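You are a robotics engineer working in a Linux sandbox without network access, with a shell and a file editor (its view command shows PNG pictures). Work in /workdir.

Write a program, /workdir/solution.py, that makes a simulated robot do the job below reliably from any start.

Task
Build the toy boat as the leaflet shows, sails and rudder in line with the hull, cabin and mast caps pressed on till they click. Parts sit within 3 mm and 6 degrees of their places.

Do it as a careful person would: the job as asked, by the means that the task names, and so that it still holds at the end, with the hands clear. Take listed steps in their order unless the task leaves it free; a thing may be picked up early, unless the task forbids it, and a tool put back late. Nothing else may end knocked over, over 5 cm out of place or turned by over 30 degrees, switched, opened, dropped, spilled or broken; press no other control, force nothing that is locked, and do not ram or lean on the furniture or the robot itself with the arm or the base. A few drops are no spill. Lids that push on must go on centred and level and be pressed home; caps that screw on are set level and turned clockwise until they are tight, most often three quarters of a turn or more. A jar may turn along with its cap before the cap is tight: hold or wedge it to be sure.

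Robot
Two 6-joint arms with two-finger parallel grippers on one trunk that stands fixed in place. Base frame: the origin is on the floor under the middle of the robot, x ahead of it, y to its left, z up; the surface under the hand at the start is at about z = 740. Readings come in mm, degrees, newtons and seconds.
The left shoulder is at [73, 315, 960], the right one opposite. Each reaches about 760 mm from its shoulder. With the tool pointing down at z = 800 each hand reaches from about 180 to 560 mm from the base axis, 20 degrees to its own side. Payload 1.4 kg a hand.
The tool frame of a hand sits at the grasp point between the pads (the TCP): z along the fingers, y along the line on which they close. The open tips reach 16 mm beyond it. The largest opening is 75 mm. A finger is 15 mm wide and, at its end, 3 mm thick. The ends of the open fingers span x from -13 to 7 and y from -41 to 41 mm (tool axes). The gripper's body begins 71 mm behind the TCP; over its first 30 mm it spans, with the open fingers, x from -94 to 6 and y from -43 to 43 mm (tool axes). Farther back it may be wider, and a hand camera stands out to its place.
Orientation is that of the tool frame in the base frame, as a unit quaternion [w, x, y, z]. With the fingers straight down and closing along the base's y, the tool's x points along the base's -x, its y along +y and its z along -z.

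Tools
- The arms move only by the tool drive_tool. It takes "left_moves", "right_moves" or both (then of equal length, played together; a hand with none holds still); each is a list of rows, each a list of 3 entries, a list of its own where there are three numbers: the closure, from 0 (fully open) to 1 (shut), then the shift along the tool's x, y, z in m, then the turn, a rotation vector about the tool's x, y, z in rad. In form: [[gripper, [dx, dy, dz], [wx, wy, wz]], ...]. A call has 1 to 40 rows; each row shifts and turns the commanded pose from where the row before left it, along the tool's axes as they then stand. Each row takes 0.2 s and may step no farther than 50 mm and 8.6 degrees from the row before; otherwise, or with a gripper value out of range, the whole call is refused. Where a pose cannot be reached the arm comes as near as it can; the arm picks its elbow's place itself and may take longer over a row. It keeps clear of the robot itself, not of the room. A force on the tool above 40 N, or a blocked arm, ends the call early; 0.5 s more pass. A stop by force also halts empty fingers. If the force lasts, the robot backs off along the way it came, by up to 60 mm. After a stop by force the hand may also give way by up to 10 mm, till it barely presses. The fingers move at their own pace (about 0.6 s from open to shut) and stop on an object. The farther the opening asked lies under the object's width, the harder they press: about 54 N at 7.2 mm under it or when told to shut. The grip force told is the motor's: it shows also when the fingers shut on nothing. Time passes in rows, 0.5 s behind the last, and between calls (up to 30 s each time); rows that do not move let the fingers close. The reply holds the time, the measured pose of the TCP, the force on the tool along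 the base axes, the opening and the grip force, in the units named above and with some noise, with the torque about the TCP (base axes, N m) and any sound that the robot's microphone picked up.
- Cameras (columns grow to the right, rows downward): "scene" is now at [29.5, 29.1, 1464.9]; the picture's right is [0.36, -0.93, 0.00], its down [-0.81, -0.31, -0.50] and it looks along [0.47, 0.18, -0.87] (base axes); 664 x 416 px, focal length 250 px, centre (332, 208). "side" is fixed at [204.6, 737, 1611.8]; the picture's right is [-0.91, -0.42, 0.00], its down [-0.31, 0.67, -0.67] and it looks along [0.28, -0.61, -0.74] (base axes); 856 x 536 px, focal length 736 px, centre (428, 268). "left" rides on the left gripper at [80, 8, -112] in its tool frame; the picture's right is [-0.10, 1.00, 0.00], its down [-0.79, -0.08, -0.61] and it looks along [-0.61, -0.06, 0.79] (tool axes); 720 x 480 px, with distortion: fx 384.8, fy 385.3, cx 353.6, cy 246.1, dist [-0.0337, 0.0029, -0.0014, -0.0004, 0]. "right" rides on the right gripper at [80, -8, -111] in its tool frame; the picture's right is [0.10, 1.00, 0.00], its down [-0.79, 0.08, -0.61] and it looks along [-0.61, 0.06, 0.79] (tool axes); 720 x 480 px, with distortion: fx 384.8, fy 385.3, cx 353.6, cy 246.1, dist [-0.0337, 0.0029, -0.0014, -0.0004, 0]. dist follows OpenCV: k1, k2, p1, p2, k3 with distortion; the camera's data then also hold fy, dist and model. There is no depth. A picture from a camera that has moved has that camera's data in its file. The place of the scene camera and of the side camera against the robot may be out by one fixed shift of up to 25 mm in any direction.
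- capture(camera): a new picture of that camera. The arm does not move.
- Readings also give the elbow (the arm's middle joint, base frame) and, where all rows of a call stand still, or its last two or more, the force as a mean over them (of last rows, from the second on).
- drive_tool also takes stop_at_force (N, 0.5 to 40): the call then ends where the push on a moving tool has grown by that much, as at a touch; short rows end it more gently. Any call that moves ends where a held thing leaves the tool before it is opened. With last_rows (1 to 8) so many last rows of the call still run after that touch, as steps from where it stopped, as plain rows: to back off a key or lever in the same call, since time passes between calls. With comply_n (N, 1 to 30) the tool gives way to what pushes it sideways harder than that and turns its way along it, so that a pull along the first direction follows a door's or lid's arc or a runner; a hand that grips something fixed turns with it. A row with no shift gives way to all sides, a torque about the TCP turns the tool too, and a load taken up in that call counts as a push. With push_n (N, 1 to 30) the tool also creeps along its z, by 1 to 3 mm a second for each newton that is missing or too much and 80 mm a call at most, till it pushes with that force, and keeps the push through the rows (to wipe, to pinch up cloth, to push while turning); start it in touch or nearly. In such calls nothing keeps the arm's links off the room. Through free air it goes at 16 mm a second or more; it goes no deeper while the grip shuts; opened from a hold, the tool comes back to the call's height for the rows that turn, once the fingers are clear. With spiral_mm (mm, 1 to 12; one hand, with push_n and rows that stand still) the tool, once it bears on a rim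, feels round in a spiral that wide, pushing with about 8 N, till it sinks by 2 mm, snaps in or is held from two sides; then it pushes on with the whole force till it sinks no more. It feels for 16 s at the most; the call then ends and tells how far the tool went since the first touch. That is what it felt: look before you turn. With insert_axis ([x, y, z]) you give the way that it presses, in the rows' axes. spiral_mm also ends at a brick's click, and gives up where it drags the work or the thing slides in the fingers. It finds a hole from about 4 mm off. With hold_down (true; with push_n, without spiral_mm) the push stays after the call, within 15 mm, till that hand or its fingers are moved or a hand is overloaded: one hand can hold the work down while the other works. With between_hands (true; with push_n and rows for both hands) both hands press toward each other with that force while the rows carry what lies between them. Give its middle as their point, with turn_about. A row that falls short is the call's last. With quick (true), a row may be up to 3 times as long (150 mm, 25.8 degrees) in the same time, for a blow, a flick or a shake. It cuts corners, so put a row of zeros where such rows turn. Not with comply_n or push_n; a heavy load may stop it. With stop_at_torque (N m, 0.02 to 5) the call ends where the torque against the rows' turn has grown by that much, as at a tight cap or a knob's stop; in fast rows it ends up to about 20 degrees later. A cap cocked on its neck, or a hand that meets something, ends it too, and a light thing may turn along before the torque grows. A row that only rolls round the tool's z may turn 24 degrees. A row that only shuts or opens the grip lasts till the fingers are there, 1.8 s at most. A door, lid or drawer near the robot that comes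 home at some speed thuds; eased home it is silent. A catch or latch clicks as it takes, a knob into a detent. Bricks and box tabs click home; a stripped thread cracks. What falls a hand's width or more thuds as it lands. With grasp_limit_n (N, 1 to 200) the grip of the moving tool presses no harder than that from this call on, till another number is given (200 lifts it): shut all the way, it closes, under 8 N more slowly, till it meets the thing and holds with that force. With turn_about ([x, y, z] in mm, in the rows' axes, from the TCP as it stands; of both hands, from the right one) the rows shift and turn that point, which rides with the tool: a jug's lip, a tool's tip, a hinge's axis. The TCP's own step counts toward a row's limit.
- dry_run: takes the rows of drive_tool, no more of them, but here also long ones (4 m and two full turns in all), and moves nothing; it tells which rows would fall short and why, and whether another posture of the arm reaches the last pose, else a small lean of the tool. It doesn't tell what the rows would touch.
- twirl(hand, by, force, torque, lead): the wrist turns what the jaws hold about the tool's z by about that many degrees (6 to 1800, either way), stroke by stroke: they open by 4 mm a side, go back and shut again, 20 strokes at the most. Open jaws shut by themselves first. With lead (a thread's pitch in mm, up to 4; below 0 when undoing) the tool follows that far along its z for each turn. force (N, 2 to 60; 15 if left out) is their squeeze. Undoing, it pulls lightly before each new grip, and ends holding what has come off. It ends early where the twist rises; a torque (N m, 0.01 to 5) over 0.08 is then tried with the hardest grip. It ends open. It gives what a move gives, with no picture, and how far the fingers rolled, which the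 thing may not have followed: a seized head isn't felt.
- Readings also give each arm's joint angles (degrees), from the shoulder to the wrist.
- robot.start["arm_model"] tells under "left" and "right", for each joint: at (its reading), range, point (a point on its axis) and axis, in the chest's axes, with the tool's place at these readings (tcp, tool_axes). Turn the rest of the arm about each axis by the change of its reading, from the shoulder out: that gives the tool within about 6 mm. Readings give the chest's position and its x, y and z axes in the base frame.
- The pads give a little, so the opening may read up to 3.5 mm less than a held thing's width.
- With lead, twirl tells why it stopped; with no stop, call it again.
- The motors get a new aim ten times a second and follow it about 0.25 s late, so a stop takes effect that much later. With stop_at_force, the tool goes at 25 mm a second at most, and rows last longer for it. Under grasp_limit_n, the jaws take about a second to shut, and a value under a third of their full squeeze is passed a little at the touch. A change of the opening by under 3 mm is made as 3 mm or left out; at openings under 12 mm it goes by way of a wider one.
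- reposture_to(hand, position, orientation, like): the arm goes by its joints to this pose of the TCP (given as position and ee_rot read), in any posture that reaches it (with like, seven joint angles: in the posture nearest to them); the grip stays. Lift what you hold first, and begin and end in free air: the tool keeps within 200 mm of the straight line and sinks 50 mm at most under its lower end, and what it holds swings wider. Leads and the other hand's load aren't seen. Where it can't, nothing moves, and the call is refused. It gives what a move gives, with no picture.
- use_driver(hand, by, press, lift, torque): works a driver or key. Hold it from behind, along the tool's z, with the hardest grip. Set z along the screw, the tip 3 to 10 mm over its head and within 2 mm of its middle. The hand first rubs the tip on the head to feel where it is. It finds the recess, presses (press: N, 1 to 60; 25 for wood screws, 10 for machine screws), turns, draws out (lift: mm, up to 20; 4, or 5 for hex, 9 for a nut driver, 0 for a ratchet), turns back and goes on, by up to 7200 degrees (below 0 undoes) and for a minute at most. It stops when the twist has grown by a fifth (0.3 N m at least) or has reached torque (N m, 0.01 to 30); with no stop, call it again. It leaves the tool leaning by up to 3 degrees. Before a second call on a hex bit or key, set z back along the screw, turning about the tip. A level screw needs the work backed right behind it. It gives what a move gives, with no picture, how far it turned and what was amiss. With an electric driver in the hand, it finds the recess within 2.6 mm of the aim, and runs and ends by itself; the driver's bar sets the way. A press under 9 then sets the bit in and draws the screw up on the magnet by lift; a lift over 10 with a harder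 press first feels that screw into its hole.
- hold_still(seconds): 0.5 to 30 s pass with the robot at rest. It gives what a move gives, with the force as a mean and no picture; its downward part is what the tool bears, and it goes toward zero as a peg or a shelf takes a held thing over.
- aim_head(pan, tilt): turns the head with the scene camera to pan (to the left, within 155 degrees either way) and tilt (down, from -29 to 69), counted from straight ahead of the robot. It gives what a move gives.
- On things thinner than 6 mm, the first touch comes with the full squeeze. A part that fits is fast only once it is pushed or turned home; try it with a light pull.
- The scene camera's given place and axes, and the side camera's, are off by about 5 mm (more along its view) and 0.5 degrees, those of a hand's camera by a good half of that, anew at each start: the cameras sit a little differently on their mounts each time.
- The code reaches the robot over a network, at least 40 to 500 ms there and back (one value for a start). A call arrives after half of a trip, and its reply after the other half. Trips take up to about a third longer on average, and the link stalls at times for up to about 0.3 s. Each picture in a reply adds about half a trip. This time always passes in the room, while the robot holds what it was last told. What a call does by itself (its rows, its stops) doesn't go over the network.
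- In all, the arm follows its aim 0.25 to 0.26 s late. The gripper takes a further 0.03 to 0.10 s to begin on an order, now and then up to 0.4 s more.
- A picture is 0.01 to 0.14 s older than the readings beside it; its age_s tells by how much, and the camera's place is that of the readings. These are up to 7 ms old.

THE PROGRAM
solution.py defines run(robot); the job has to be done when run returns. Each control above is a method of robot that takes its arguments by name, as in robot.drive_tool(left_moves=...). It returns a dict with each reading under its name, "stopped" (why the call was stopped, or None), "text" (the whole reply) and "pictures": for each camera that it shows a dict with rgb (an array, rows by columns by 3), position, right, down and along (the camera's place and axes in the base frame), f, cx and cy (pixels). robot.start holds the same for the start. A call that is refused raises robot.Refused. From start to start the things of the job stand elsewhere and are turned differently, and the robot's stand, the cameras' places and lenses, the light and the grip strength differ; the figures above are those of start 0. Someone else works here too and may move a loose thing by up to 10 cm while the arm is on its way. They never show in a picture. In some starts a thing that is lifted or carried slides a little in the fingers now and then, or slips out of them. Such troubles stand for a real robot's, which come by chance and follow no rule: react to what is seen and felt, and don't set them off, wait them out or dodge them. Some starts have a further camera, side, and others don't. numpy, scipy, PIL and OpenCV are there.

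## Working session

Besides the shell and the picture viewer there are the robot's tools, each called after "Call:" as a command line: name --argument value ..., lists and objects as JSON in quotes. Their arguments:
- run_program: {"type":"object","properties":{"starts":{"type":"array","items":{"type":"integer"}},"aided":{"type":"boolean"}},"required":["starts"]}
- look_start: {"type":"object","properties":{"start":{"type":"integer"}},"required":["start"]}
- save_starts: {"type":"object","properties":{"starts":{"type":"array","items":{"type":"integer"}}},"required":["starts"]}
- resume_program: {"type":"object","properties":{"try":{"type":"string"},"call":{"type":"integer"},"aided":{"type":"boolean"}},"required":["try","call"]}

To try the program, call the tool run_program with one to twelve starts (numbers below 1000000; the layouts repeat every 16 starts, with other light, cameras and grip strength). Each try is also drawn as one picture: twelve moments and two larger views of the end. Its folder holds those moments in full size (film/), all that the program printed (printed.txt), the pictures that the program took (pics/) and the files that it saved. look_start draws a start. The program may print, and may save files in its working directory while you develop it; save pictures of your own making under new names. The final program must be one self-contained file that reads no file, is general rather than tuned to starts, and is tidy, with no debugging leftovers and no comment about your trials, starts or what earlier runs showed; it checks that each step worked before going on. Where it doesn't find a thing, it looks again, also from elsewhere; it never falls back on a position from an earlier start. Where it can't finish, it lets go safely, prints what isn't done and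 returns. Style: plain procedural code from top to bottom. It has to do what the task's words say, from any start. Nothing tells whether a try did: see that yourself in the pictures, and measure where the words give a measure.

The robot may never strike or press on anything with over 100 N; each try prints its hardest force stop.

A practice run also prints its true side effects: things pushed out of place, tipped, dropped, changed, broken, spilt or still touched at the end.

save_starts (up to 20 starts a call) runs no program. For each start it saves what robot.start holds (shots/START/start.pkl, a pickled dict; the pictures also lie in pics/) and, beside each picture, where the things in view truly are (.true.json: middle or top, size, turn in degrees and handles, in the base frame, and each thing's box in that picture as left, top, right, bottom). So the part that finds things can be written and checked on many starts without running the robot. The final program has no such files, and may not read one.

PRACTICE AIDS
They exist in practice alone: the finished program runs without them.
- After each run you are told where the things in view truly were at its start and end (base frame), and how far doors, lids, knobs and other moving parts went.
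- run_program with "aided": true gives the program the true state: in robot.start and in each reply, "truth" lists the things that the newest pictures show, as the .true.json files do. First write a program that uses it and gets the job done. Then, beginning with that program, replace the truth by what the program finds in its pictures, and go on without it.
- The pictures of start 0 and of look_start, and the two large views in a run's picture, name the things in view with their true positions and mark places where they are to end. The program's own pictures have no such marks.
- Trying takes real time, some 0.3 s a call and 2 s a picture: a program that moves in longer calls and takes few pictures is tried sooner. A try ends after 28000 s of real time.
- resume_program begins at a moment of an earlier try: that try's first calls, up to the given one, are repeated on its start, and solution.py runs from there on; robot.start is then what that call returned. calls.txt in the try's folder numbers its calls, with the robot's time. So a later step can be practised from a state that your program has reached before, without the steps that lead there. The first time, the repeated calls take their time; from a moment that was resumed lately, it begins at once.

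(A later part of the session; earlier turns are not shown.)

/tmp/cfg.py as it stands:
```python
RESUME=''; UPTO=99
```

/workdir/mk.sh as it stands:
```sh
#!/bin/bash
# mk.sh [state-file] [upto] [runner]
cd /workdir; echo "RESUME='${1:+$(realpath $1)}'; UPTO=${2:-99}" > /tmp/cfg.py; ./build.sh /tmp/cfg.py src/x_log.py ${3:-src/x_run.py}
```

```bash
cd /workdir && cat src/f_look.py
```

```text
# ---------------------------------------------------------------- looking

TABLE_AREA = np.array([[225.0, -680.0], [715.0, 700.0]])


def make_view(picture, eye, camera):
    """A picture with its camera's data, its colours scaled so that the table is a plain grey of 1."""
    view = Bag(rgb=picture["rgb"].astype(np.float32), fx=picture["f"], fy=picture.get("fy", picture["f"]),
               cx=picture["cx"], cy=picture["cy"], dist=np.array(picture.get("dist", [0] * 5), float), eye=eye, maps={})
    pixels = project(view, grid(range(260, 720, 15), range(-560, 600, 15), [TABLE]))
    colours = sample(view.rgb, pixels)[inside(view, pixels)]
    grey = colours[(colours.min(1) > 0.75 * colours.max(1)) & (colours.min(1) > 65)]
    if len(grey) > 30:
        camera.balance = np.median(grey, 0)
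    view.rgb /= camera.balance
    return view


def snap(cell, arm):
    picture = cell.robot.capture(camera=arm.name)["pictures"][arm.name]
    set_reading(arm, arm.skew @ camera_pose(picture) @ inv(arm.mount))
    return make_view(picture, arm.eye, arm)


def snap_scene(cell):
    picture = cell.robot.capture(camera="scene")["pictures"]["scene"]
    cell.head.eye.T = camera_pose(picture)
    return make_view(picture, loosen(cell.head.eye, 3, 0.4), cell.head)


def family(cell, thing):
    """A thing and all that sits on it."""
    return [t for t in cell.things if thing in lineage(t)]


def unsettle(cell, base, mm):
    """A thing on the table may have shifted by about so much, and the rigging on it may have swayed."""
    stir(base, (mm, mm, 0), (0, 0, mm / 2))
    for part in family(cell, base):
        if part.home is not None and part.parent:
            stir(part, 0, (0, 0, mm / 2) if part.period else (mm / 6, mm / 6, 0))


def in_sight(cell, view):
    """All that may show in a picture."""
    bodies = [t for t in cell.things if t.known]
    for arm in cell.arms:
        bodies += arm.hand + arm.limbs * (view.eye is not arm.eye)
    return bodies


def reaches_for(view, bodies):
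    """How far to search for edges, round by round, given how well the bodies' places are known."""
    pixels = max(np.linalg.norm(doubt(body, view.eye) * np.r_[1, 1, 1, np.full(3, size_of(body) / 70)]) * view.fx
                 / np.linalg.norm(world(body)[:3, 3] - world(view.eye)[:3, 3]) for body in bodies)
    return [reach for reach in (20, 14, 10) if reach < 2.2 * pixels] + [6, 4, 2]


def size_of(body):
    return max(np.linalg.norm(s.v, axis=1).max() for s in body.shape)


def upright(T):
    return T[2, 2] > 0.9


def on_table(thing, T, mm, degrees):
    """Note that a thing rests about here on the table."""
    thing.parent, thing.T, thing.known = None, T, True
    lying = 1 - upright(T)
    loosen(thing, (mm, mm, 0.2 + lying), (0.1 + 2 * lying, 0.1 + 2 * lying, degrees), pose(middle(thing), T[:3, :3].T))


def middle(thing):
    corners = np.vstack([s.v for s in thing.shape])
    return (corners.min(0) + corners.max(0)) / 2


def resting(thing, turn):
    """The pose, over the point of the table under its middle, of a thing that rests there turned in this way."""
    T = pose(R=rot(turn)) @ pose(-middle(thing) * np.any(turn))
    return pose(-apply(T, np.vstack([s.v for s in thing.shape]))[:, 2].min() * UP) @ T


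def sweep(cell, view, thing, area, rest):
    """Poses within an area of the table at which a thing, resting in this way, matches the colours."""
    bodies, was = family(cell, thing), (thing.parent, thing.T)
    thing.parent, thing.T = None, rest
    corners = np.vstack([apply(world(b), s.v) for b in bodies for s in b.shape])
    level, radius = TABLE + min(0.7 * corners[:, 2].max(), 40), np.linalg.norm(corners, axis=1).max()
    step = np.clip(radius / 14, 2.0, 6.0)
    pad = int(1.5 * radius / step) + 4
    xs, ys = (np.arange(area[0, i] - pad * step, area[1, i] + pad * step, step) for i in (0, 1))
    cells = grid(xs, ys, [level])
    pixels, p = project(view, cells), apply(inv(world(view.eye)), cells)
    rays, seen = p[:, :2] / np.maximum(p[:, 2:], 1), inside(view, pixels) & (p[:, 2] > 20)
    hidden = cast(view, [b for b in in_sight(cell, view) if b not in bodies and b.name != "limb"], rays[seen])[0]
    seen[seen] = hidden > p[seen, 2] - 12
    paints = {PAINT[s.paint] for b in bodies for s in b.shape} - {PAINT["dark"]}
    maps = {k: (sample(likeness(view, k), pixels) * seen).reshape(len(xs), -1) for k in paints}
    rays, seen, found = rays.reshape(len(xs), -1, 2), seen.reshape(len(xs), -1), []
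    tiles = [np.array_split(np.arange(pad, len(a) - pad), 1 + int((len(a) - 2 * pad) * step / 260)) for a in (xs, ys)]
    yaws = range(0, max(thing.period, 1) if abs(rest[2, 2]) > 0.9 else 360, 10 if radius > 60 else 15)
    for rows, columns in ((r, c) for r in tiles[0] for c in tiles[1]):
        window = np.s_[rows[0] - pad:rows[-1] + pad + 1, columns[0] - pad:columns[-1] + pad + 1]
        if not any(m[window].max() > 0.4 for m in maps.values()):
            continue
        i, j = rows[len(rows) // 2], columns[len(columns) // 2]
        for yaw in yaws:
            thing.T = placed(xs[i], ys[j], TABLE, yaw) @ rest
            paint = cast(view, bodies, rays[i - pad:i + pad + 1, j - pad:j + pad + 1].reshape(-1, 2))[1].reshape(2 * pad + 1, -1)
            score = 0
            for k in paints:
                mask = (paint == k).astype(np.uint8)
                ring = cv2.dilate(mask, np.ones((7, 7), np.uint8)) * (paint == 0)
                if mask.any():
                    kernel = (mask - ring * min(mask.sum() / max(ring.sum(), 1), 2.0)) / (paint > 0).sum()
                    score = score + cv2.matchTemplate(maps[k][window], kernel.astype(np.float32), cv2.TM_CCORR)
            if np.ndim(score):
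                peaks = (score == cv2.dilate(score, np.ones((7, 7), np.uint8))) & (score > 0.15)
                found += [(score[a, b], placed(xs[rows[a]], ys[columns[b]], TABLE, yaw) @ rest) for a, b in np.argwhere(peaks)]
    thing.parent, thing.T = was
    best = []
    for score, T in sorted(found, key=lambda entry: -entry[0]):
        if len(best) < 4 and score > 0.6 * (best[0][0] if best else 0) and all(apart(T, other) > 50 for _, other in best):
            best.append((score, T))
    return best


def seek(cell, view, thing, area=TABLE_AREA, rests=(pose(),)):
    """Search a picture for a thing that rests on the table in one of these ways. Returns whether it was found."""
    bodies, memory, best = family(cell, thing), remember(), None
    for body in bodies:
        body.known = True
    shown = in_sight(cell, view)
    for score, T in [entry for rest in rests for entry in sweep(cell, view, thing, area, rest)]:
        on_table(thing, T, 40, 8)
        lines = fit([(view, bodies, shown)], (10, 6, 4, 2) if size_of(thing) > 60 else (5, 3, 2))
        good, share = support(lines, bodies)
        note("seek", thing, score, good, share, view, lines)
        alone = all(np.linalg.norm(world(t)[:3, 3] - thing.T[:3, 3]) > 15 for t in cell.things if t.known and t not in bodies)
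        if alone and good >= 12 and max(share, support(lines, [thing])[1] - 0.1) > 0.72 and (best is None or share + score > best[0]):
            best = share + score, remember()
        recall(memory)
    if best:
        recall(best[1])
    for body in bodies:
        body.known = best is not None
    return best is not None


def match(cell, views, things):
    """Fit these things, with all that sits on them, in all the pictures at once."""
    bodies = [body for thing in things for body in family(cell, thing) if body.known]
    lines = fit([(view, bodies, in_sight(cell, view)) for view in views],
                max((reaches_for(view, bodies) for view in views), key=len))
    note("look", views, lines, bodies)
    return lines


def belied(lines, thing):
    """Whether the pictures show that a thing is not where it is thought to be."""
    good, share = support(lines, [thing])
    expected = sum(o.weight.sum() for o in lines if o.body is thing)
    return expected >= 12 and share < (0.5 if thing.parent else 0.66)


def regain(cell, views, thing):
    """Find how a thing has slid and swung between the fingers."""
    moves = thing.pivot @ twist(grid(span(15, 3), [0], span(24, 3), [0], span(60, 4), [0])) @ inv(thing.pivot)
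    score = 0
    for view in views:
        T = inv(world(view.eye)) @ world(thing)
        score = score + rate(view, [thing], in_sight(cell, view), T @ moves @ inv(T), 2.0)
    tool_axes = thing.T @ thing.pivot
    thing.T = thing.T @ moves[score.argmax()]
    loosen(thing, (3, 0.5, 3), (1.5, 4, 1.5), inv(thing.T) @ tool_axes)


def study(cell, views, things):
    """Fit things on the table or in a hand, and find anew those that have moved. Returns the outlines."""
    memory = remember()
    lines = match(cell, views, things)
    amiss = [thing for thing in things if belied(lines, thing)]
    if not amiss:
        return lines
    recall(memory)
    for thing in amiss:
        was = thing.T
        if thing.parent:
            regain(cell, views, thing)
            continue
        if not any(seek(cell, view, thing, was[:2, 3] + [[-130], [130]], thing.rests) for view in views):
            raise Trouble(f"the {thing.name} is not where it was")
        turn = yaw_of(inv(was) @ thing.T)
        if upright(was) and upright(thing.T):
            thing.T = thing.T @ spun(wrap(turn, thing.period or 0.01) - turn)
        if apart(thing.T, was) > 16:
            raise Trouble(f"the {thing.name} has been moved")
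    return match(cell, views, things)


def look(cell, arms, things):
    return study(cell, [snap(cell, arm) for arm in arms], things)


def seen_on(cell, arms, thing, base, poses):
    """Whether these arms' cameras show a thing at one of these poses on another thing. If so, it is noted there."""
    views, memory, was = [snap(cell, arm) for arm in arms], remember(), (thing.parent, thing.known)
    thing.parent, thing.known, scores = base, True, []
    for thing.T in poses:
        scores.append(sum(rate(view, [thing], in_sight(cell, view), pose()[None])[0] for view in views))
    thing.T, play = poses[np.argmax(scores)], 0.4 if base.parent else 1.2
    loosen(thing, (play, play, 1.5), (play, play, 4 * bool(thing.period)), pose(middle(thing) * UP * bool(base.parent)))
    good, share = support(study(cell, views, [root_of(base)]), [thing])
    note("seen on", thing.name, base.name, good, "%.2f" % share)
    if good >= 12 and share > 0.6:
        return True
    recall(memory)
    thing.parent, thing.known = was
    return False


def look_round(cell, spot):
    """Take one arm after the other to places from which it sees a spot, and name it there."""
    for swing in (0, 50, -50):
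        for arm in sorted(cell.arms, key=lambda a: np.linalg.norm(spot - a.stand[:3, 3])):
            travel(cell, other(cell, arm), PARKED)
            if go_look(cell, arm, spot, heading=bearing(arm, spot) + swing):
                yield arm
                break


def lose(thing):
    """Note that a thing is no longer where it was thought to be."""
    thing.parent, thing.T, thing.known = None, world(thing), False


def sight_landmarks(cell, arm, marks):
    """Learn the camera's mount from the open fingers, and the arm's errors from known things. Returns the view."""
    view = snap(cell, arm)
    shown = in_sight(cell, view)
    lines = fit([(view, arm.fingers, shown)], (20, 14, 10, 6, 4, 2) if doubt(arm.eye, arm.tool).max() > 1 else (4, 2))
    note("look", [view], lines, arm.fingers)
    memory = remember()
    for degrees in (min(12.0, 1 + 3 * doubt(arm.eye)[3:].max()), 12.0):
        turn_roughly(view, marks, shown, degrees)
        lines = fit([(view, marks, shown)], (20, 14, 10, 6, 4, 2))
        note("look", [view], lines, marks)
        good, share = support(lines, marks)
        if good > 80 and share > 0.6:
            return view
        recall(memory)
    return None


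def survey(cell):
    """Find all things of the job, and learn by them how far the arms' readings are out."""
    left, right = cell.arms
    for arm in cell.arms:
        arm.closure = 0.0
        travel(cell, arm, PARKED)
    for pan, tilt in ((10, 56), (28, 52), (-15, 58), (5, 46)):
        cell.robot.aim_head(pan=pan, tilt=tilt)
        view = snap_scene(cell)
        if all([thing.known or seek(cell, view, thing) for thing in (cell.block, cell.hull)]):
            break
    else:
        raise Trouble("the hull or the rigging block is not to be seen")
    marks = [cell.hull] + family(cell, cell.block)
    loose = [cell.cabin, cell.ring, cell.ballast] + cell.caps
    for arm, spots in ((left, [cell.block, cell.hull, cell.hull]), (right, [cell.hull] * 3)):
        for thing, swing, pitch in zip(spots, (0, 45, -45), (20, 5, 25)):
            spot = world(thing)[:3, 3] + 40 * UP
            go_look(cell, arm, spot, distances=(330, 400, 470, 560), lowest=985, heading=bearing(arm, spot) + swing, pitch=pitch)
            view = sight_landmarks(cell, arm, marks)
            for part in loose if view else ():
                if not part.known:
                    seek(cell, view, part)
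        travel(cell, arm, PARKED)


def bearing(arm, spot):
    return np.degrees(np.arctan2(*(spot - arm.stand[:3, 3])[1::-1]))


def search(cell, thing):
    """Look for a thing where it was last, then over the whole table."""
    spots = [(560, -330), (340, -330), (600, -50), (360, -20), (600, 200), (340, 200), (520, 500)]
    for spot in [thing.T[:2, 3]] * bool(thing.T[2, 3]) + sorted(spots, key=lambda p: np.linalg.norm(p - thing.T[:2, 3])):
        spot = np.r_[spot, TABLE + 30]
        for arm in sorted(cell.arms, key=lambda a: np.linalg.norm(spot - a.stand[:3, 3])):
            travel(cell, other(cell, arm), PARKED)
            if go_look(cell, arm, spot, distances=(330, 400, 470, 560), lowest=985, heading=bearing(arm, spot), pitch=0):
                if seek(cell, snap(cell, arm), thing, rests=thing.rests):
                    return
    raise Trouble(f"the {thing.name} is not to be seen")
```

```bash
cd /workdir && cat src/g_hand.py
```

```text
# ---------------------------------------------------------------- picking and placing

NIP = pose((0, 0, -12))
AROUND = np.arange(-180, 180, 15)
PITCHES, STEEP_PITCHES = (-10, 0, 10, 20, 28, 36, 42, 47, 52, 60), np.array([42, 47, 52, 60, 75, 90, 128, 135])
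HOVER = 22.0


def hold(nip, width, headings=(0,), swings=AROUND, rolls=(0,), spare=9.0, squeeze=200, cost=0.0):
    """A way to hold a thing: the fingertips close on the point nip, on one of the headings in the thing's axes.

    The hand may come turned by one of the swings and rolls; the thing then turns to fit the fingers.
    """
    return Bag(nip=np.array(nip, float), width=width, headings=headings, skews=grid(swings, rolls), spare=spare,
               squeeze=squeeze, cost=cost)


def strain(arm, tools, lift, opening, bodies):
    """How awkward it is to take the tool straight down to each of these poses; infinite where it can't be done."""
    q = joints_for(arm, raised(tools.reshape(-1, 1, 4, 4), np.array([0, 0.4, 1]) * lift))
    room = leeway(q).min(1)
    cost = np.where(room > 0, 6 / (np.abs(room) + 3), np.inf)
    able = np.flatnonzero(room > 0)
    for k in np.array_split(able, 1 + len(able) // 60) if len(able) and bodies else ():
        gap = arm_gaps(arm, q[k].reshape(-1, 6), opening, bodies).reshape(len(k), 3, -1).min(1)
        cost[k] += np.where(gap.min(1) > 0.8, (15 / (gap[:, :-1] ** 2 + 1)).sum(1), np.inf)
    return cost.reshape(tools.shape[:-2])


def takes(cell, arm, thing, way):
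    """The grips of a way to hold a thing; for each, the best pose to pick it with and what that costs."""
    if any(a.held for a in cell.arms):
        grip = inv(thing.T)[None]
        return grip, world(thing) @ grip, np.array([0 if arm.held is thing and arm.way is way else np.inf])
    options = grid(way.headings, PITCHES if upright(world(thing)) else np.r_[STEEP_PITCHES, -STEEP_PITCHES])
    grips = aimed(way.nip, options[:, 0], options[:, 1]) @ NIP
    skews = spun(way.skews[:, 0]) @ pose(way.nip, rot(way.skews[:, 1:] * (1, 0, 0))) @ pose(-way.nip)
    tools = world(thing) @ skews @ grips[:, None]
    cost = strain(arm, tools, thing.lift, min(way.width + 2 * way.spare, WIDE), obstacles(cell))
    cost += (way.skews[:, 0] / 35) ** 2 * bool(thing.period) + (tools[..., 2, 1] / 0.15) ** 2
    foot = apply(inv(grips @ arm.mount), [(0, 0, -thing.lead - 4)])
    cost += way.cost + ((options[:, 1:] - 20) / 30) ** 2 + 2.5 * (np.abs(foot[..., 1]) > 0.6 * foot[..., 2])
    best = cost.argmin(1), np.arange(len(cost))
    return grips, tools[best[::-1]], cost[best[::-1]]


def plan_move(cell, thing, seats, costs, lift, in_turn=False, watched=0.0):
    """The best arm and grip to take a thing to one of the seats, each with its cost; None if there is none.

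    With in_turn, each seat is reached by way of those before it. watched is the cost of having the two hands'
    cameras look at the seat along the same line.
    """
    best, bodies = None, [b for b in obstacles(cell) if b not in family(cell, thing)]
    for arm, way in ((a, w) for a in cell.arms for w in thing.holds):
        grips, tools, taking = takes(cell, arm, thing, way)
        able = np.flatnonzero(np.isfinite(taking))
        if len(able):
            ends = seats @ grips[able, None]
            leaving = strain(arm, ends, lift, min(way.width + 12, WIDE), bodies)
            total = taking[able, None] + costs + (np.maximum.accumulate(leaving, 1) if in_turn else leaving)
            total += watched * (1 - (ends[..., :2, 1] @ unit((seats[0] - other(cell, arm).stand)[:2, 3])) ** 2)
            i, j = np.unravel_index(total.argmin(), total.shape)
            if total[i, j] < (best.cost if best else np.inf):
                best = Bag(arm=arm, way=way, grip=grips[able[i]], tool=inv(world(thing)) @ tools[able[i]],
                           seat=seats[j], cost=total[i, j])
    return best


def plan_step(cell, step):
    """The best way to take a step's part to its seat, turned as little as may be."""
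    turns, period = np.array(step.turns, float), step.part.period
    costs = (wrap(turns, period) / 25) ** 2 if period else 0 * turns
    return plan_move(cell, step.part, world(step.seat) @ spun(turns), costs, step.mouth + step.guide + HOVER - 6,
                     watched=4.0 if step.mast else 1.0)


def grasp(cell, thing, plan):
    """Bring the fingers round a thing, by sight, and close them."""
    arm, way, base = plan.arm, plan.way, root_of(thing)
    travel(cell, other(cell, arm), PARKED)
    arm.closure = 1 - min(way.width + 2 * way.spare, WIDE) / WIDE
    travel(cell, arm, joints_for(arm, raised(world(thing) @ plan.tool, thing.lift)))
    if thing.parent:
        stir(thing, 0.3, (0.5, 0.5, 4 * (thing.period == 360)))
    for mm in (4, 1):
        unsettle(cell, base, mm)
        if belied(look(cell, [arm], [base]), thing) and thing.parent and mm > 1:
            lose(thing)
            raise Trouble(f"the {thing.name} is not where it was")
        reach(cell, arm, raised(world(thing) @ plan.tool, 22))
    slide(cell, arm, raised(world(thing) @ plan.tool, 7))
    slide(cell, arm, world(thing) @ plan.tool, pace=4, stop_at_force=10)
    note("at grip", thing.name, untwist(inv(world(thing) @ plan.tool) @ world(arm.tool)))
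    if apart(world(arm.tool), world(thing) @ plan.tool) > 7:
        raise Trouble(f"the fingers are blocked at the {thing.name}")
    set_opening(cell, arm, 0, grasp_limit_n=way.squeeze)
    note("gripped", arm.opening, way.width)
    if not way.width - 4 < arm.opening < way.width + 2.5:
        set_opening(cell, arm, way.width + 2 * way.spare)
        reach(cell, arm, raised(world(arm.tool), thing.lift), 5)
        if not thing.parent or thing.parent is cell.block:
            lose(thing)
        raise Trouble(f"the fingers missed the {thing.name}")
    nip = apply(inv(world(arm.tool)) @ world(thing), way.nip) * (1, 0, 1)
    thing.parent, thing.T = arm.tool, inv(plan.grip)
    thing.T[:3, 3] += nip - apply(thing.T, way.nip)
    loosen(thing, (1.5, 0.7, 1.5), (1.5 + 20 * abs(world(arm.tool)[2, 1]), 2, 3), inv(thing.T) @ inv(NIP))
    arm.held, arm.way = thing, way


def look_at_load(cell, arms, things=(), mm=3.0):
    """Look at what the first of the arms holds, which may have slid in its fingers, and at these further things."""
    thing = arms[0].held
    stir(thing, mm * np.array([1, 0.1, 1]), mm * np.array([0.2, 1.4, 0.2]))
    look(cell, arms, [thing, *things])
    note("in hand", thing, arms[0], mm)


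def pick(cell, thing, plan):
    """Take a thing and lift it clear, unless the hand holds it already."""
    arm = plan.arm
    if not arm.held:
        grasp(cell, thing, plan)
        top = raised(world(arm.tool), thing.lift)
        slide(cell, arm, top, pace=8)
        reach(cell, arm, top, 5)
        if plan.way.squeeze < 200:
            set_opening(cell, arm, 0, grasp_limit_n=200)
    look_at_load(cell, [arm])


def let_go(cell, arm, parent, clear):
    """Open the fingers and draw the hand straight up. The thing that it held now sits on the parent."""
    thing, arm.held = arm.held, None
    thing.parent, thing.T = parent, (inv(world(parent)) if parent else pose()) @ world(thing)
    set_opening(cell, arm, arm.way.width + 12)
    reach(cell, arm, raised(world(arm.tool), clear), 5)


def shift(cell, thing, plan):
    """Take a thing to another place on the table."""
    if plan is None:
        raise Trouble(f"the {thing.name} is out of reach")
    arm = plan.arm
    pick(cell, thing, plan)
    travel(cell, arm, np.clip(joints_for(arm, raised(plan.seat, thing.lift) @ inv(thing.T)), LOW, HIGH))
    look_at_load(cell, [arm])
    reach(cell, arm, raised(plan.seat, 10) @ inv(thing.T))
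    slide(cell, arm, raised(plan.seat, -5) @ inv(thing.T), pace=4, stop_at_force=9)
    note("down", world(thing)[:3, 3], tilt_of(world(thing)))
    let_go(cell, arm, None, 45)
    on_table(thing, pose(np.r_[thing.T[:2, 3], plan.seat[2, 3]], plan.seat[:3, :3]), 3, 3)
    look(cell, [arm], [thing])


def misfit(thing, seat):
    """How far a thing's leading end lies beside the axis of its seat, how high the thing is over it, and its turn."""
    T = inv(world(seat)) @ world(thing)
    return Bag(aside=apply(T, (0, 0, -thing.lead))[:2], height=T[2, 3], tilt=tilt_of(T),
               turn=wrap(yaw_of(T), thing.period) if thing.period else 0.0)


def over(thing, seat, height):
    """The pose of the tool at which the thing in its fingers is so high over a seat."""
    return raised(world(seat), height) @ inv(thing.T)


def entrance(step, seat):
    """A seat, shifted under the tip of its mast if it has one, for a mast leans a little in its socket."""
    tip = apply(inv(world(seat)) @ world(step.mast), (0, 0, 150)) if step.mast else np.zeros(3)
    return frame(pose(tip * (1, 1, 0)), seat)


def watch(cell, arm, seat, step, line):
    """Bring the other arm to where it sees the mouth of a seat across a line. Returns the arms that look."""
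    helper, mouth = other(cell, arm), apply(world(seat), (0, 0, step.mouth - step.part.lead + 8))
    avoid = ghost(arm, over(step.part, seat, 0)) + ghost(arm, over(step.part, seat, step.clear))
    return [arm] + [helper] * go_look(cell, helper, mouth, across=np.degrees(np.arctan2(line[1], line[0])), avoid=avoid)


def swoop(cell, arm, origin, seat, start, end, pace):
    """Come straight down over a seat, till a touch. With an origin, the hand first goes from there to the start.

    Returns the posture last aimed at, and whether the hand was held back.
    """
    heights = np.linspace(start, end, 2 + int((start - end) / pace))
    q = joints_for(arm, over(arm.held, seat, heights))
    if origin is not None:
        follow(cell, arm, np.linspace(origin, q[0], 4))
    stopped = follow(cell, arm, q, stop_at_force=7)["stopped"]
    height = misfit(arm.held, seat).height
    return q[np.abs(heights - height).argmin() if stopped else -1], bool(stopped) or height > end + 3


def lower(cell, arm, seat, step):
    """Take the part in a hand down into its seat by sight. Returns the arms that look on.

    Each correction is followed by a run-up, so that the joints' friction acts alike. A hand that bears on the rim
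    is bent aside, so it is corrected from where it was aimed rather than from where it is.
    """
    thing, base, target = step.part, root_of(seat), step.mast or seat
    arms = watch(cell, arm, seat, step, (world(seat) - world(arm.eye))[:2, 3])
    unsettle(cell, base, 3)
    look_at_load(cell, arms, [base])
    aim, stuck, misses, waited = arm.q, False, 0, 0
    for _ in range(45):
        off = misfit(thing, entrance(step, seat))
        variances, lines = np.linalg.eigh(spread(thing, target)[:2, :2])
        line, sight = world(thing)[:2, :2] @ lines[:, 1], unit((world(seat) - world(arms[-1].eye))[:2, 3])
        if step.mouth - 2.5 < off.height < step.mouth + 8 and not stuck and variances[1] > 0.5 and abs(line @ sight) > 0.7:
            arms = watch(cell, arm, seat, step, line)
            look(cell, arms, [thing, base])
        mouth = entrance(step, seat)
        mouth.T[:2, 3] += 0.2 * (misses % 4) * np.array([np.cos(2.4 * misses), np.sin(2.4 * misses)])
        off = misfit(thing, mouth)
        note("off", off.aside, off.height - step.mouth, off.tilt, off.turn, stuck, doubt(thing, target)[:3])
        error = max(np.linalg.norm(off.aside), off.tilt / 2.5, abs(off.turn) / 2.5)
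        entered = off.height < step.mouth - (2.5 if np.linalg.norm(off.aside) < 2 else 6)
        if entered and off.height < (0.56 * step.mouth if step.click else 2.5):
            return arms
        if entered:
            aim, stuck = swoop(cell, arm, arm.q, seat, off.height + 6 * stuck, max(off.height - 45, -2), 3.5)
        elif not stuck and off.height < step.mouth + 8 and error < min(0.55 + 0.12 * waited, 1.3):
            aim, stuck = swoop(cell, arm, None, mouth, off.height, step.mouth - 5.5, 1.5)
            misses, waited = misses + stuck, 0
        else:
            hover = step.mouth + 4 + step.guide * (stuck or error > 2 or off.height > step.mouth + 20)
            origin = aim + (arm.q - aim) * (0 if stuck else 0.7 if error < 1.5 else 1)
            aim, stuck = swoop(cell, arm, origin, mouth, hover + 10, hover, 2.0)
            waited += 1
        if step.mast:
            stir(step.mast, 0.1, np.array([1, 1, 0]) * (1.2 if stuck or off.height > step.mouth + 12 and misses else 0.35))
        unsettle(cell, base, 0.4)
        look_at_load(cell, arms, [base], 1.0 if stuck else 0.3)
    raise Trouble(f"the {thing.name} does not go in")


def press_home(cell, arm, step):
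    """Press the part in a hand onto its seat; one that clicks, harder and harder till it does.

    The soft arm swerves under load, so it is steered back over the seat with each stroke.
    """
    thing, tool = arm.held, world(arm.tool)
    start, height, push, way = world(thing)[:3, 3], misfit(thing, step.seat).height, np.zeros(3), [arm.q]
    for _ in range(25):
        push += (start - world(thing)[:3, 3]) * (1, 1, 0) - 3 * UP
        way.append(joints_for(arm, pose(push) @ tool))
        stopped = follow(cell, arm, np.array(way[-2:] + way[-1:]))["stopped"]
        note("pressed", push, world(thing)[:3, 3] - start, misfit(thing, step.seat).height, arm.force, stopped)
        on_rim = arm.force[2] > 6 and misfit(thing, step.seat).height > step.mouth / 2
        if cell.clicked or on_rim or stopped or arm.force[2] > (31 if step.click else 8):
            break
    follow(cell, arm, np.linspace(way[-1], joints_for(arm, raised(tool, -height)), 5))
    note("eased", world(thing)[:3, 3] - start, arm.force)
    if on_rim and not cell.clicked:
        raise Trouble(f"the {thing.name} bears on the rim of its seat")


def leave(cell, arm, step):
    """Let go of a part in its seat."""
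    step.fast |= cell.clicked
    let_go(cell, arm, root_of(step.seat), step.clear)


def insert(cell, step, plan):
    """Take a part to its seat and put it in. Returns the arms whose cameras see it there."""
    if plan is None:
        raise Trouble(f"the {step.part.name} is out of reach")
    arm, thing, base = plan.arm, step.part, root_of(step.seat)
    note("plan", thing.name, plan.arm.name, plan.cost, rotvec(plan.grip @ pose(R=DOWN)), yaw_of(plan.seat), plan.way.nip)
    seat = frame(inv(world(base)) @ plan.seat, base)
    pick(cell, thing, plan)
    seat.T = inv(world(base)) @ (plan_step(cell, step) or Bag(seat=world(seat))).seat
    travel(cell, other(cell, arm), PARKED)
    travel(cell, arm, np.clip(joints_for(arm, over(thing, seat, step.mouth + step.guide + HOVER)), LOW, HIGH))
    cell.clicked = step.fast = False
    arms = lower(cell, arm, seat, step)
    if step.click and not cell.clicked:
        press_home(cell, arm, step)
    leave(cell, arm, step)
    return arms


def adjust(cell, step, off):
    """Take hold of a part in its seat once more, turn it in line with the hull and press it down."""
    thing, base = step.part, root_of(step.seat)
    turns = np.linspace(off.turn, 0, 2 + int(abs(off.turn) / 15)) if thing.period == 360 else np.array([off.turn])
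    seats = world(thing) @ spun(turns - off.turn)
    plan = plan_move(cell, thing, seats, np.abs(turns) / 2, step.clear, in_turn=True)
    if plan is None:
        raise Trouble(f"the {thing.name} is out of reach")
    arm, goal = plan.arm, frame(inv(world(base)) @ plan.seat, base)
    note("adjust", thing.name, arm.name, plan.cost, off.turn, yaw_of(inv(world(step.seat)) @ plan.seat))
    grasp(cell, thing, plan)
    cell.clicked = False
    for _ in range(4 * (thing.period == 360)):
        unsettle(cell, base, 1)
        look_at_load(cell, [arm], [base], 1.0)
        turn, axis = misfit(thing, goal).turn, pose(world(thing)[:3, 3])
        note("turn", turn)
        if abs(turn) < 1.2:
            break
        arc = axis @ spun(np.linspace(0, -turn, 3 + int(abs(turn) / 3))) @ inv(axis)
        follow(cell, arm, joints_for(arm, arc @ world(arm.tool)))
    if off.height > 1.5 or step.click:
        press_home(cell, arm, step)
    leave(cell, arm, step)
    return [arm]
```

```bash
cd /workdir && cat src/h_job.py src/x_log.py src/x_run.py
```

```text
# ---------------------------------------------------------------- the job


def make_cell(robot):
    """The robot and the things of the job, none of them found yet."""
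    cell = Bag(robot=robot, arms=[make_arm(robot, "left", 1), make_arm(robot, "right", -1)], things=[], clicked=False, moved=0.0)
    cell.room = frame(pose(), None, ROOM, "room")
    cell.head = Bag(balance=130.0, eye=loosen(frame(pose(), loosen(frame(pose()), 12, 0)), 3, 0.4))

    def thing(name, shape, period, holds, rests=((0, 0, 0),), home=None, lift=50, lead=0):
        t = frame(pose() if home is None else home, None if home is None else cell.block, shape, name)
        t.known, t.period, t.holds, t.home, t.lift, t.lead = False, period, holds, home, lift, lead
        t.rests = [resting(t, turn) for turn in rests]
        cell.things.append(loosen(t, (0.5, 0.5, 0.3), (0.7, 0.7, 4 * bool(period))))
        return t

    standing, lying, overturned = (0, 0, 0), (0, 90, 0), (0, 180, 0)
    cell.hull = thing("hull", HULL, 360, [hold((AFT_X, 0, 53), 20, AROUND, [0])])
    cell.block = thing("rigging block", BLOCK, 360, [])
    cell.ballast = thing("ballast", BALLAST, 0, [hold((0, 0, 27.5), 23.6)], (standing, lying))
    by_walls = [hold((0, 0, 11), 43, (0, 180), (-12, 0, 12), spare=14),
                hold((0, 0, 11), 51.4, (90, 270), (-12, 0, 12), spare=12, cost=0.5)]
    cell.cabin = thing("cabin", CABIN, 180, by_walls, (standing, lying, (90, 0, 0), overturned))
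    cell.ring = thing("life ring", RING, 0, [hold((0, 0, 8.8), 41.6)])
    cell.caps = [thing("mast cap", CAP, 0, [hold((0, 0, 12.5), 18)], (standing, lying, overturned)) for _ in range(2)]
    by_shaft = [hold((0, 0, 105), 9.7), hold((-3.2, 0, 105), 9.7, [0], [0], cost=3)]
    cell.masts = [thing("mast", MAST, 0, by_shaft, [lying], placed(x, -47.5, 12)) for x in (15, -45)]
    by_tube = [hold((0, 0, 94), 16.2, np.add.outer((0, 180), span(28, 14)).ravel(), [0], spare=7),
               hold((0, 0, 103.5), 16.2, (90, 270), [0], spare=5, cost=9)]
    cell.sails = [thing(paint + " sail", sail_shape(paint), 360, by_tube, [(90, -2.9, 2.9), (-90, -2.9, -2.9)],
                        twist((19.7, y, BLOCK_TOP, 0, -1.3, 0)), lift=55) for paint, y in (("red", 52.6), ("white", 2.7))]
    by_head = [hold((-5, 0, 9.5), 11.2, (0, 180), span(12, 12), spare=10),
               hold((-5, 0, 9.5), 11.2, (0, 180), (-24, 24), spare=24),
               hold((-30, 0, 12.5), 11.8, [180], span(21, 7), (-23, -18, -12, -6, 6, 12, 18, 23), spare=19, squeeze=25, cost=3)]
    by_ends = [hold((-5, 2.2 * sign, 10.3), 68, [-90 * sign], [0], cost=14) for sign in (1, -1)]
    cell.rudder = thing("rudder", RUDDER, 360, by_head + by_ends, [(90, 0, 0), (-90, 0, 0)],
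                        placed(64.3, 52.6, BLOCK_TOP, 180), lead=20)
    return cell


def make_step(part, seat, mouth, turns=AROUND, mast=None, guide=0, click=False, clear=50):
    """A part with its seat, the height over the seat at which it enters, and the turns with which it may be put in."""
    return Bag(part=part, seat=seat, mouth=mouth, turns=turns, mast=mast, guide=guide, click=click, clear=clear, fast=False)


def leaflet(cell):
    """The steps, in the leaflet's order."""

    def at(x, z):
        return frame(placed(x, 0, z), cell.hull)

    rigs = list(zip((FORE_X, AFT_X), cell.masts, cell.sails, cell.caps))
    steps = [make_step(cell.ballast, at(WELL_X, DECK - 18), 18),
             make_step(cell.cabin, at(WELL_X + 0.2, DECK), 5.5, (0, 180), click=True),
             make_step(cell.rudder, at(RUDDER_X, DECK), 20, span(24, 12)), make_step(cell.ring, at(BOLLARD_X, DECK), 18)]
    steps += [make_step(mast, at(x, DECK), 26, clear=65) for x, mast, _, _ in rigs]
    steps += [make_step(sail, at(x, SOCKET_TOP), 115, span(90, 15), mast, guide=9) for x, mast, sail, _ in rigs]
    return steps + [make_step(cap, at(x, DECK + 140.4), 9.6, mast=mast, click=True) for x, mast, _, cap in rigs]


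def in_rack(cell, part):
    """The step that would put a part back on the rigging block."""
    return make_step(part, frame(part.home, cell.block), part.lift - 20, span(12, 12) if part.period else AROUND, clear=65)


def berths(cell):
    """Poses on the table for both arms to work on the hull, with their costs: where it is, and the best for each heading."""
    left, right = cell.arms
    options = np.vstack([np.r_[cell.hull.T[:2, 3], yaw_of(cell.hull.T)],
                         grid(range(310, 500, 20), range(-80, 200, 20), range(-180, 180, 15))])
    T = pose(np.c_[options[:, :2], np.full(len(options), TABLE)], rot(options[:, 2:] * UP))
    points = apply(T, [(x, 0, 0) for x in (FORE_X, AFT_X, BOLLARD_X)])
    to_left, to_right = (np.linalg.norm(points - arm.stand[:3, 3] * (1, 1, 0) - TABLE * UP, axis=-1) for arm in cell.arms)
    cost = ((np.maximum(to_left[:, :2] - 400, 0) / 45) ** 2 + (np.maximum(330 - to_left[:, :2], 0) / 40) ** 2).sum(1)
    cost += ((np.maximum(to_right - 470, 0) / 80) ** 2).sum(1)
    cost += (wrap(options[:, 2] + 70) / 60) ** 2 + np.r_[0, 1.5 + (wrap(options[1:, 2] - options[0, 2]) / 130) ** 2]
    rim = apply(T, np.vstack([HULL[0].v[:16], grid(range(-180, 130, 20), (-35, 0, 35), [DECK])]) - (0, 0, 30))
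    loose = [t for t in cell.things if t.parent is None and t not in (cell.hull, cell.block)]
    gap = gaps(rim, 0, [cell.block] + loose)
    cost += np.where((rim[..., 0].min(1) > 225) & (gap[:, 0] > 45), 0, np.inf) + (gap[:, 0] < 54)
    cost += (2.5 * (gap[:, 1:-1] < 30) + 0.7 * (gap[:, 1:-1] < 54)).sum(1)
    order = np.r_[0, 1 + np.argsort(cost[1:].reshape(-1, 24), 0)[:25].T.ravel() * 24 + np.repeat(np.arange(24), 25)]
    T, cost, rudder = T[order], cost[order], np.full(len(order), 30.0 * (cell.rudder.parent is not cell.hull))
    for arm, way in ((a, w) for a in cell.arms for w in cell.rudder.holds if rudder.any()):
        grips, _, taking = takes(cell, arm, cell.rudder, way)
        for grip, price in zip(grips[np.isfinite(taking)], taking[np.isfinite(taking)]):
            rudder = np.minimum(rudder, price + strain(arm, T @ placed(RUDDER_X, 0, DECK) @ grip, 45, 0, None))
    best = np.r_[0, 1 + (cost + rudder)[1:].reshape(24, 25).argmin(1) + 25 * np.arange(24)]
    return T[best], (cost + rudder)[best]


def free_spots(cell, thing, keep_off):
    """Poses on the table, clear of all things and of these further bodies, with a cost for each."""
    spots, radius = grid(range(290, 520, 35), range(-520, 520, 35), [TABLE]), size_of(thing)
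    bodies = [b for b in obstacles(cell) if b is not thing] + list(keep_off)
    gap = gaps(spots[:, None] + np.clip(radius, 25, 70) * grid([-1, 0, 1], [-1, 0, 1], [0]) + 15 * UP, 0, bodies)[:, :-1].min(1)
    cost = np.min([np.abs(np.linalg.norm(spots[:, :2] - arm.stand[:2, 3], axis=1) - 360) for arm in cell.arms], 0) / 60
    cost += np.linalg.norm(spots[:, :2] - world(thing)[:2, 3], axis=1) / 150
    order = [i for i in np.argsort(cost) if gap[i] > 50][:6]
    seats, costs = [], []
    for i, rest, yaw in ((i, r, y) for i in order for r in thing.rests if r[2, 2] > -0.5 for y in AROUND[::2]):
        seat = placed(*spots[i], yaw) @ rest
        arm = min(cell.arms, key=lambda a: np.linalg.norm(spots[i] - a.stand[:3, 3]))
        if upright(rest) or seat[:2, 2] @ unit(spots[i, :2] - arm.stand[:2, 3]) > 0.8:
            seats.append(seat)
            costs.append(cost[i] + 20 * (not upright(rest)))
    return np.array(seats), np.array(costs)


def put_aside(cell, part, keep_off=()):
    """Put a part back on the rigging block or stand it on a free spot; failing that, lay it there with its top away."""
    plan = part.home is not None and plan_step(cell, in_rack(cell, part))
    if plan:
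        insert(cell, in_rack(cell, part), plan)
    else:
        shift(cell, part, plan_move(cell, part, *free_spots(cell, part, keep_off), part.lift))


def find_lost(cell, things):
    for thing in things:
        if not thing.known:
            search(cell, thing)


def moor(cell):
    """Bring the hull, in one move or more, to where both arms can work on it, and move parts that lie there."""
    loose = [cell.cabin, cell.ring, cell.ballast] + cell.caps
    find_lost(cell, [cell.block, cell.hull] + loose)
    for _ in range(3):
        if not any(arm.held for arm in cell.arms):
            T, cost = berths(cell)
            plan = plan_move(cell, cell.hull, T[1:], cost[1:], cell.hull.lift)
            stay = cost[0] <= cost[1:].min() + cell.moved or plan is None or cost[0] < plan.cost
            cell.berth = frame(T[0] if stay else plan.seat, None, HULL)
            note("berth", cell.berth.T[:2, 3], yaw_of(cell.berth.T), cost[0], cost[1:].min(), plan and plan.cost, stay)
            if stay:
                return
        for part in sorted(loose, key=lambda t: t.parent is None):
            in_way = gaps(apply(world(part), skin(part.shape, 10))[None], 0, [cell.berth])[0, 0] < 28
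            if root_of(part) is not cell.hull and (part.parent or in_way):
                put_aside(cell, part, [cell.berth])
        shift(cell, cell.hull, plan_move(cell, cell.hull, cell.berth.T[None], 0, cell.hull.lift))
        cell.moved = 2.0


def sits(cell, step, arms=()):
    """Whether a part is seen in its seat: by these arms from where they are, or else from other sides."""
    part, base = step.part, step.mast or step.seat.parent
    T = inv(world(base)) @ world(step.seat)
    if step.mast:
        T = placed(0, 0, T[2, 3], yaw_of(T))
        stir(step.mast, 0.1, (1.2, 1.2, 0))
    unsettle(cell, root_of(base), 2 if step.click else 0.6)
    if arms and seen_on(cell, arms, part, base, [T @ spun(yaw_of(inv(world(step.seat)) @ world(part)))]):
        return True
    heights = np.array([0, 0.5, 1]) * step.mouth if step.click else np.zeros(1)
    poses = [raised(T, height) @ spun(yaw) for height in heights for yaw in (range(0, 360, 6) if part.period == 360 else [0])]
    for arm in look_round(cell, apply(world(step.seat), (0, 0, max(s.v[:, 2].max() for s in part.shape) - 5))):
        unsettle(cell, root_of(base), 3)
        if seen_on(cell, [arm], part, base, poses):
            return True
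    return False


def find_part(cell, step):
    """Find a part that was lost: in its seat or its rack if it was last over one of them, or else on the table."""
    part = step.part
    for place in [step] + [in_rack(cell, part) for _ in range(part.home is not None)]:
        if np.linalg.norm((world(place.seat) - part.T)[:2, 3]) < 25 and sits(cell, place):
            return
    search(cell, part)


def fit_part(cell, step):
    """Do one step of the leaflet, or what is left of it, and see that the part sits as it should."""
    part, arms = step.part, ()
    find_lost(cell, [cell.hull, cell.block])
    if not part.known:
        find_part(cell, step)
    if root_of(part) is not cell.hull:
        plan = plan_step(cell, step)
        if plan is None and part.parent is not cell.block:
            put_aside(cell, part)
        if plan is None and apart(cell.hull.T, cell.berth.T) > 30:
            moor(cell)
        arms = insert(cell, step, plan or plan_step(cell, step))
    for tried in range(5):
        if not sits(cell, step, arms):
            lose(part)
            raise Trouble(f"the {part.name} is not in its seat")
        off = misfit(part, step.seat)
        note("result", part.name, off.aside, off.height, off.tilt, off.turn, step.fast)
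        down = off.height < 2.2 if step.fast or not step.click else tried and off.height < 0.8
        if down and (abs(off.turn) < 2.5 or part.period != 360):
            return
        arms = adjust(cell, step, off)
    raise Trouble(f"the {part.name} does not sit right")


def review(cell, steps):
    """Look the whole boat over, and do again what has come undone."""
    find_lost(cell, [cell.hull])
    spot = world(cell.hull)[:3, 3] + 100 * UP
    arms = [arm for arm in cell.arms if go_look(cell, arm, spot, distances=(330, 400, 470), heading=bearing(arm, spot))]
    unsettle(cell, cell.hull, 5)
    lines = look(cell, arms, [cell.hull])
    for step in steps:
        note("review", step.part.name, support(lines, [step.part]), misfit(step.part, step.seat).turn)
        if belied(lines, step.part) or abs(misfit(step.part, step.seat).turn) > 3:
            persist(cell, fit_part, step)


def persist(cell, task, *details, tries=7):
    """Try a task till it works, backing off after each trouble."""
    for tried in range(tries):
        try:
            if tried:
                back_off(cell)
            return task(cell, *details)
        except (Trouble, cell.robot.Refused) as trouble:
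            note("TROUBLE", str(trouble), cell)
            reason = str(trouble)
    raise Trouble(reason)


def empty_hands(cell):
    """Set down what a hand still holds: in a proper place, or else on what lies below it."""
    for arm in cell.arms:
        try:
            if arm.held:
                back_off(cell)
                put_aside(cell, arm.held)
        except Trouble:
            if arm.held:
                slide(cell, arm, raised(world(arm.tool), TABLE - world(arm.tool)[2, 3]), pace=5, stop_at_force=9)
                let_go(cell, arm, None, 60)


def park(cell):
    for arm in cell.arms:
        travel(cell, arm, PARKED)


def run(robot):
    cell = make_cell(robot)
    steps = leaflet(cell)
    tasks = [("finding the parts", survey), ("setting the hull ready", moor)]
    tasks += [(f"fitting the {step.part.name}", fit_part, step) for step in steps]
    tasks += [("looking the boat over", review, steps), ("drawing the hands back", park)]
    for done, (_, *task) in enumerate(tasks):
        try:
            persist(cell, *task)
        except Trouble as trouble:
            print(f"Stopped: {trouble}. Not done: {', '.join(name for name, *_ in tasks[done:])}.")
            break
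    else:
        print("The boat is built.")
        return
    for task in (empty_hands, park):
        try:
            persist(cell, task, tries=2)
        except Trouble as trouble:
            print(f"Also: {trouble}.")
import pickle, time, os, sys
np.set_printoptions(precision=1,suppress=True,linewidth=200)
LOG=open('log.txt','w'); T0=time.time(); COUNT=[0,0]; CELL=[None]
def P(*a): print(f'[{COUNT[1]} {time.time()-T0:.0f}]',*a,file=LOG,flush=True)
def draw(v,lines,s=1):
    im=np.ascontiguousarray(np.clip(v.rgb[:,:,::-1]*125,0,255).astype(np.uint8))
    im=cv2.resize(im,None,fx=2,fy=2,interpolation=cv2.INTER_CUBIC)
    for o in lines:
        if o.view is not v: continue
        for k,q in enumerate(project(v,apply(world(o.body),o.point))):
            good=abs(o.miss[k])<1.2 and o.sure[k]>.12
            cv2.circle(im,tuple(np.round(((q+.5)*2-.5)*16).astype(int)),20,(0,255,0) if good else (255,0,255),-1,cv2.LINE_AA,4)
    return im[::-1,::-1] if v.rgb.shape[1]==720 else im
def note(kind,*a):
    if kind=='look':
        views,lines,bodies=a; COUNT[0]+=1; txt=[]
        for i,v in enumerate(views):
            cv2.imwrite(f'v{COUNT[0]:03d}_{i}.jpg',draw(v,lines))
            mine=[o for o in lines if o.view is v]
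            txt.append(' '.join('%s %d/%.2f'%(b.name.replace(' ','_'),*support(mine,[b])) for b in bodies if any(o.body is b for o in mine)))
        P(f'look v{COUNT[0]:03d}',' || '.join(txt))
    elif kind=='seek':
        t,score,good,share,v,lines=a
        if share>.5: P('seek',t.name,'%.2f %d %.2f'%(score,good,share),t.T[:3,3],round(yaw_of(t.T)))
    elif kind=='travel':
        arm,goal,way,reply=a
        if reply['stopped'] or np.abs(goal-arm.q).max()>2.5: P('travel',arm.name,len(way),goal,arm.q-goal,reply['stopped'])
    elif kind=='in hand':
        thing,arm,mm=a
        if mm>1: P('in hand',apply(NIP@thing.T,arm.way.nip),np.round(np.degrees(np.arctan2(*-thing.T[[0,2],2])),1),np.round(np.degrees(np.arcsin(thing.T[1,2])),1))
    elif kind=='TROUBLE':
        P('TROUBLE',a[0]); print('TROUBLE',COUNT[1],a[0]); save_state(a[1],'trouble')
    else: P(kind,*[np.round(x,1) if isinstance(x,(float,np.floating)) else x for x in a])
class Spy:
    def __init__(s,robot): s.robot=robot; s.start=robot.start; s.Refused=robot.Refused; s.truth={}
    def __getattr__(s,name):
        f=getattr(s.robot,name)
        def call(**k):
            r=f(**k); COUNT[1]+=1
            for t in r.get('truth',[]):
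                c=np.array(t['centre']); old=s.truth.setdefault(t['name'],[])
                if t['name'] not in ('leaflet',) and all(np.linalg.norm(c-o)>(12 if t['name']!='mast' else 6) for o in old):
                    if len(old) and not any(a.held and a.held.name.split()[-1] in t['name'] for a in CELL[0].arms): P('  truth',t['name'],c,t['yaw'],t['tilt'])
                    old.append(c)
            extra=[l for l in r.get('text','').split('\n') if not l.startswith(('left_','right_','left joints','right joints','chest','head','time_s','stops so far')) and l.strip()]
            if extra and name!='capture': P('  says',' / '.join(extra)[:330])
            return r
        return call
def save_state(cell,tag):
    robot=cell.robot; cell.robot=None
    pickle.dump((plain(cell),),open(f'state_{COUNT[1]:04d}_{tag}.pkl','wb')); cell.robot=robot; P('== state',tag)
def plain(cell):
    seen={}; out=[]
    def enc(x):
        if isinstance(x,Bag):
            if id(x) not in seen:
                seen[id(x)]=len(out); d={}; out.append(d); d.update({k:enc(v) for k,v in x.__dict__.items()})
            return ('@bag',seen[id(x)])
        if isinstance(x,list): return [enc(v) for v in x]
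        if isinstance(x,tuple): return tuple(enc(v) for v in x)
        return x
    return enc([cell,BELIEF]),out,COUNT[1]
def load_state(path,robot):
    root,out,n=pickle.load(open(path,'rb'))[0]; bags=[Bag() for _ in out]
    def dec(x):
        if isinstance(x,tuple) and len(x)==2 and isinstance(x[0],str) and x[0]=='@bag': return bags[x[1]]
        if isinstance(x,list): return [dec(v) for v in x]
        if isinstance(x,tuple): return tuple(dec(v) for v in x)
        return x
    for b,d in zip(bags,out): b.__dict__.update({k:dec(v) for k,v in d.items()})
    cell,belief=dec(root); BELIEF.__dict__.update(belief.__dict__); cell.robot=robot; COUNT[1]=n
    return cell
def report(cell):
    for t in cell.things: T=world(t); P('  ',t.name,t.known,T[:3,3],round(yaw_of(T),1),round(tilt_of(T),1),doubt(t))
    for a in cell.arms: P('  ',a.name,untwist(inv(a.stand)@a.base.T),np.array([rotvec(f.T)@x for f,x in zip(a.slacks,a.axes)]),untwist(inv(a.mount)@a.eye.T),doubt(a.tool,cell.hull))
def run(robot):
    robot=Spy(robot)
    if RESUME: new=make_cell(Bag(start=pickle.load(open('/workdir/shots/0/start.pkl','rb')))); nsteps=leaflet(new)
    cell=load_state(RESUME,robot) if RESUME else make_cell(robot)
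    if RESUME:
        for a,b in zip(cell.things,new.things): a.holds,a.rests,a.shape,a.lift=b.holds,b.rests,b.shape,b.lift
        for k,v in new.__dict__.items(): cell.__dict__.setdefault(k,v)
        for a,b in zip(cell.steps,nsteps): a.__dict__.update({k:v for k,v in b.__dict__.items() if k not in('part','seat','mast','fast')}); a.seat.T=b.seat.T
        for a in cell.arms:
            if a.held: a.way=min(a.held.holds,key=lambda w:np.linalg.norm(w.nip-a.way.nip)+abs(w.width-a.way.width))
    CELL[0]=cell
    if not RESUME:
        cell.steps=leaflet(cell); cell.stage=0
    else:
        back_off(cell)
    steps=cell.steps
    tasks=[('survey',survey),('moor',moor)]+[(st.part.name.split()[-1],fit_part,st) for st in steps]+[('review',review,steps),('park',park)]
    try:
        while cell.stage-2<UPTO and cell.stage<len(tasks):
            name,*task=tasks[cell.stage]; persist(cell,*task); cell.stage+=1; save_state(cell,name)
        print('DONE',cell.stage,COUNT[1])
    except Trouble as t:
        print('FAILED',name,t); P('FAILED',name,t)
        for task in (empty_hands,park): persist(cell,task,tries=2)
    finally: report(cell)
```

```bash
cd /workdir && cp -r src old/src_ctx7 && ./mk.sh && wc -l solution.py
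```

```text
1853 solution.py
```

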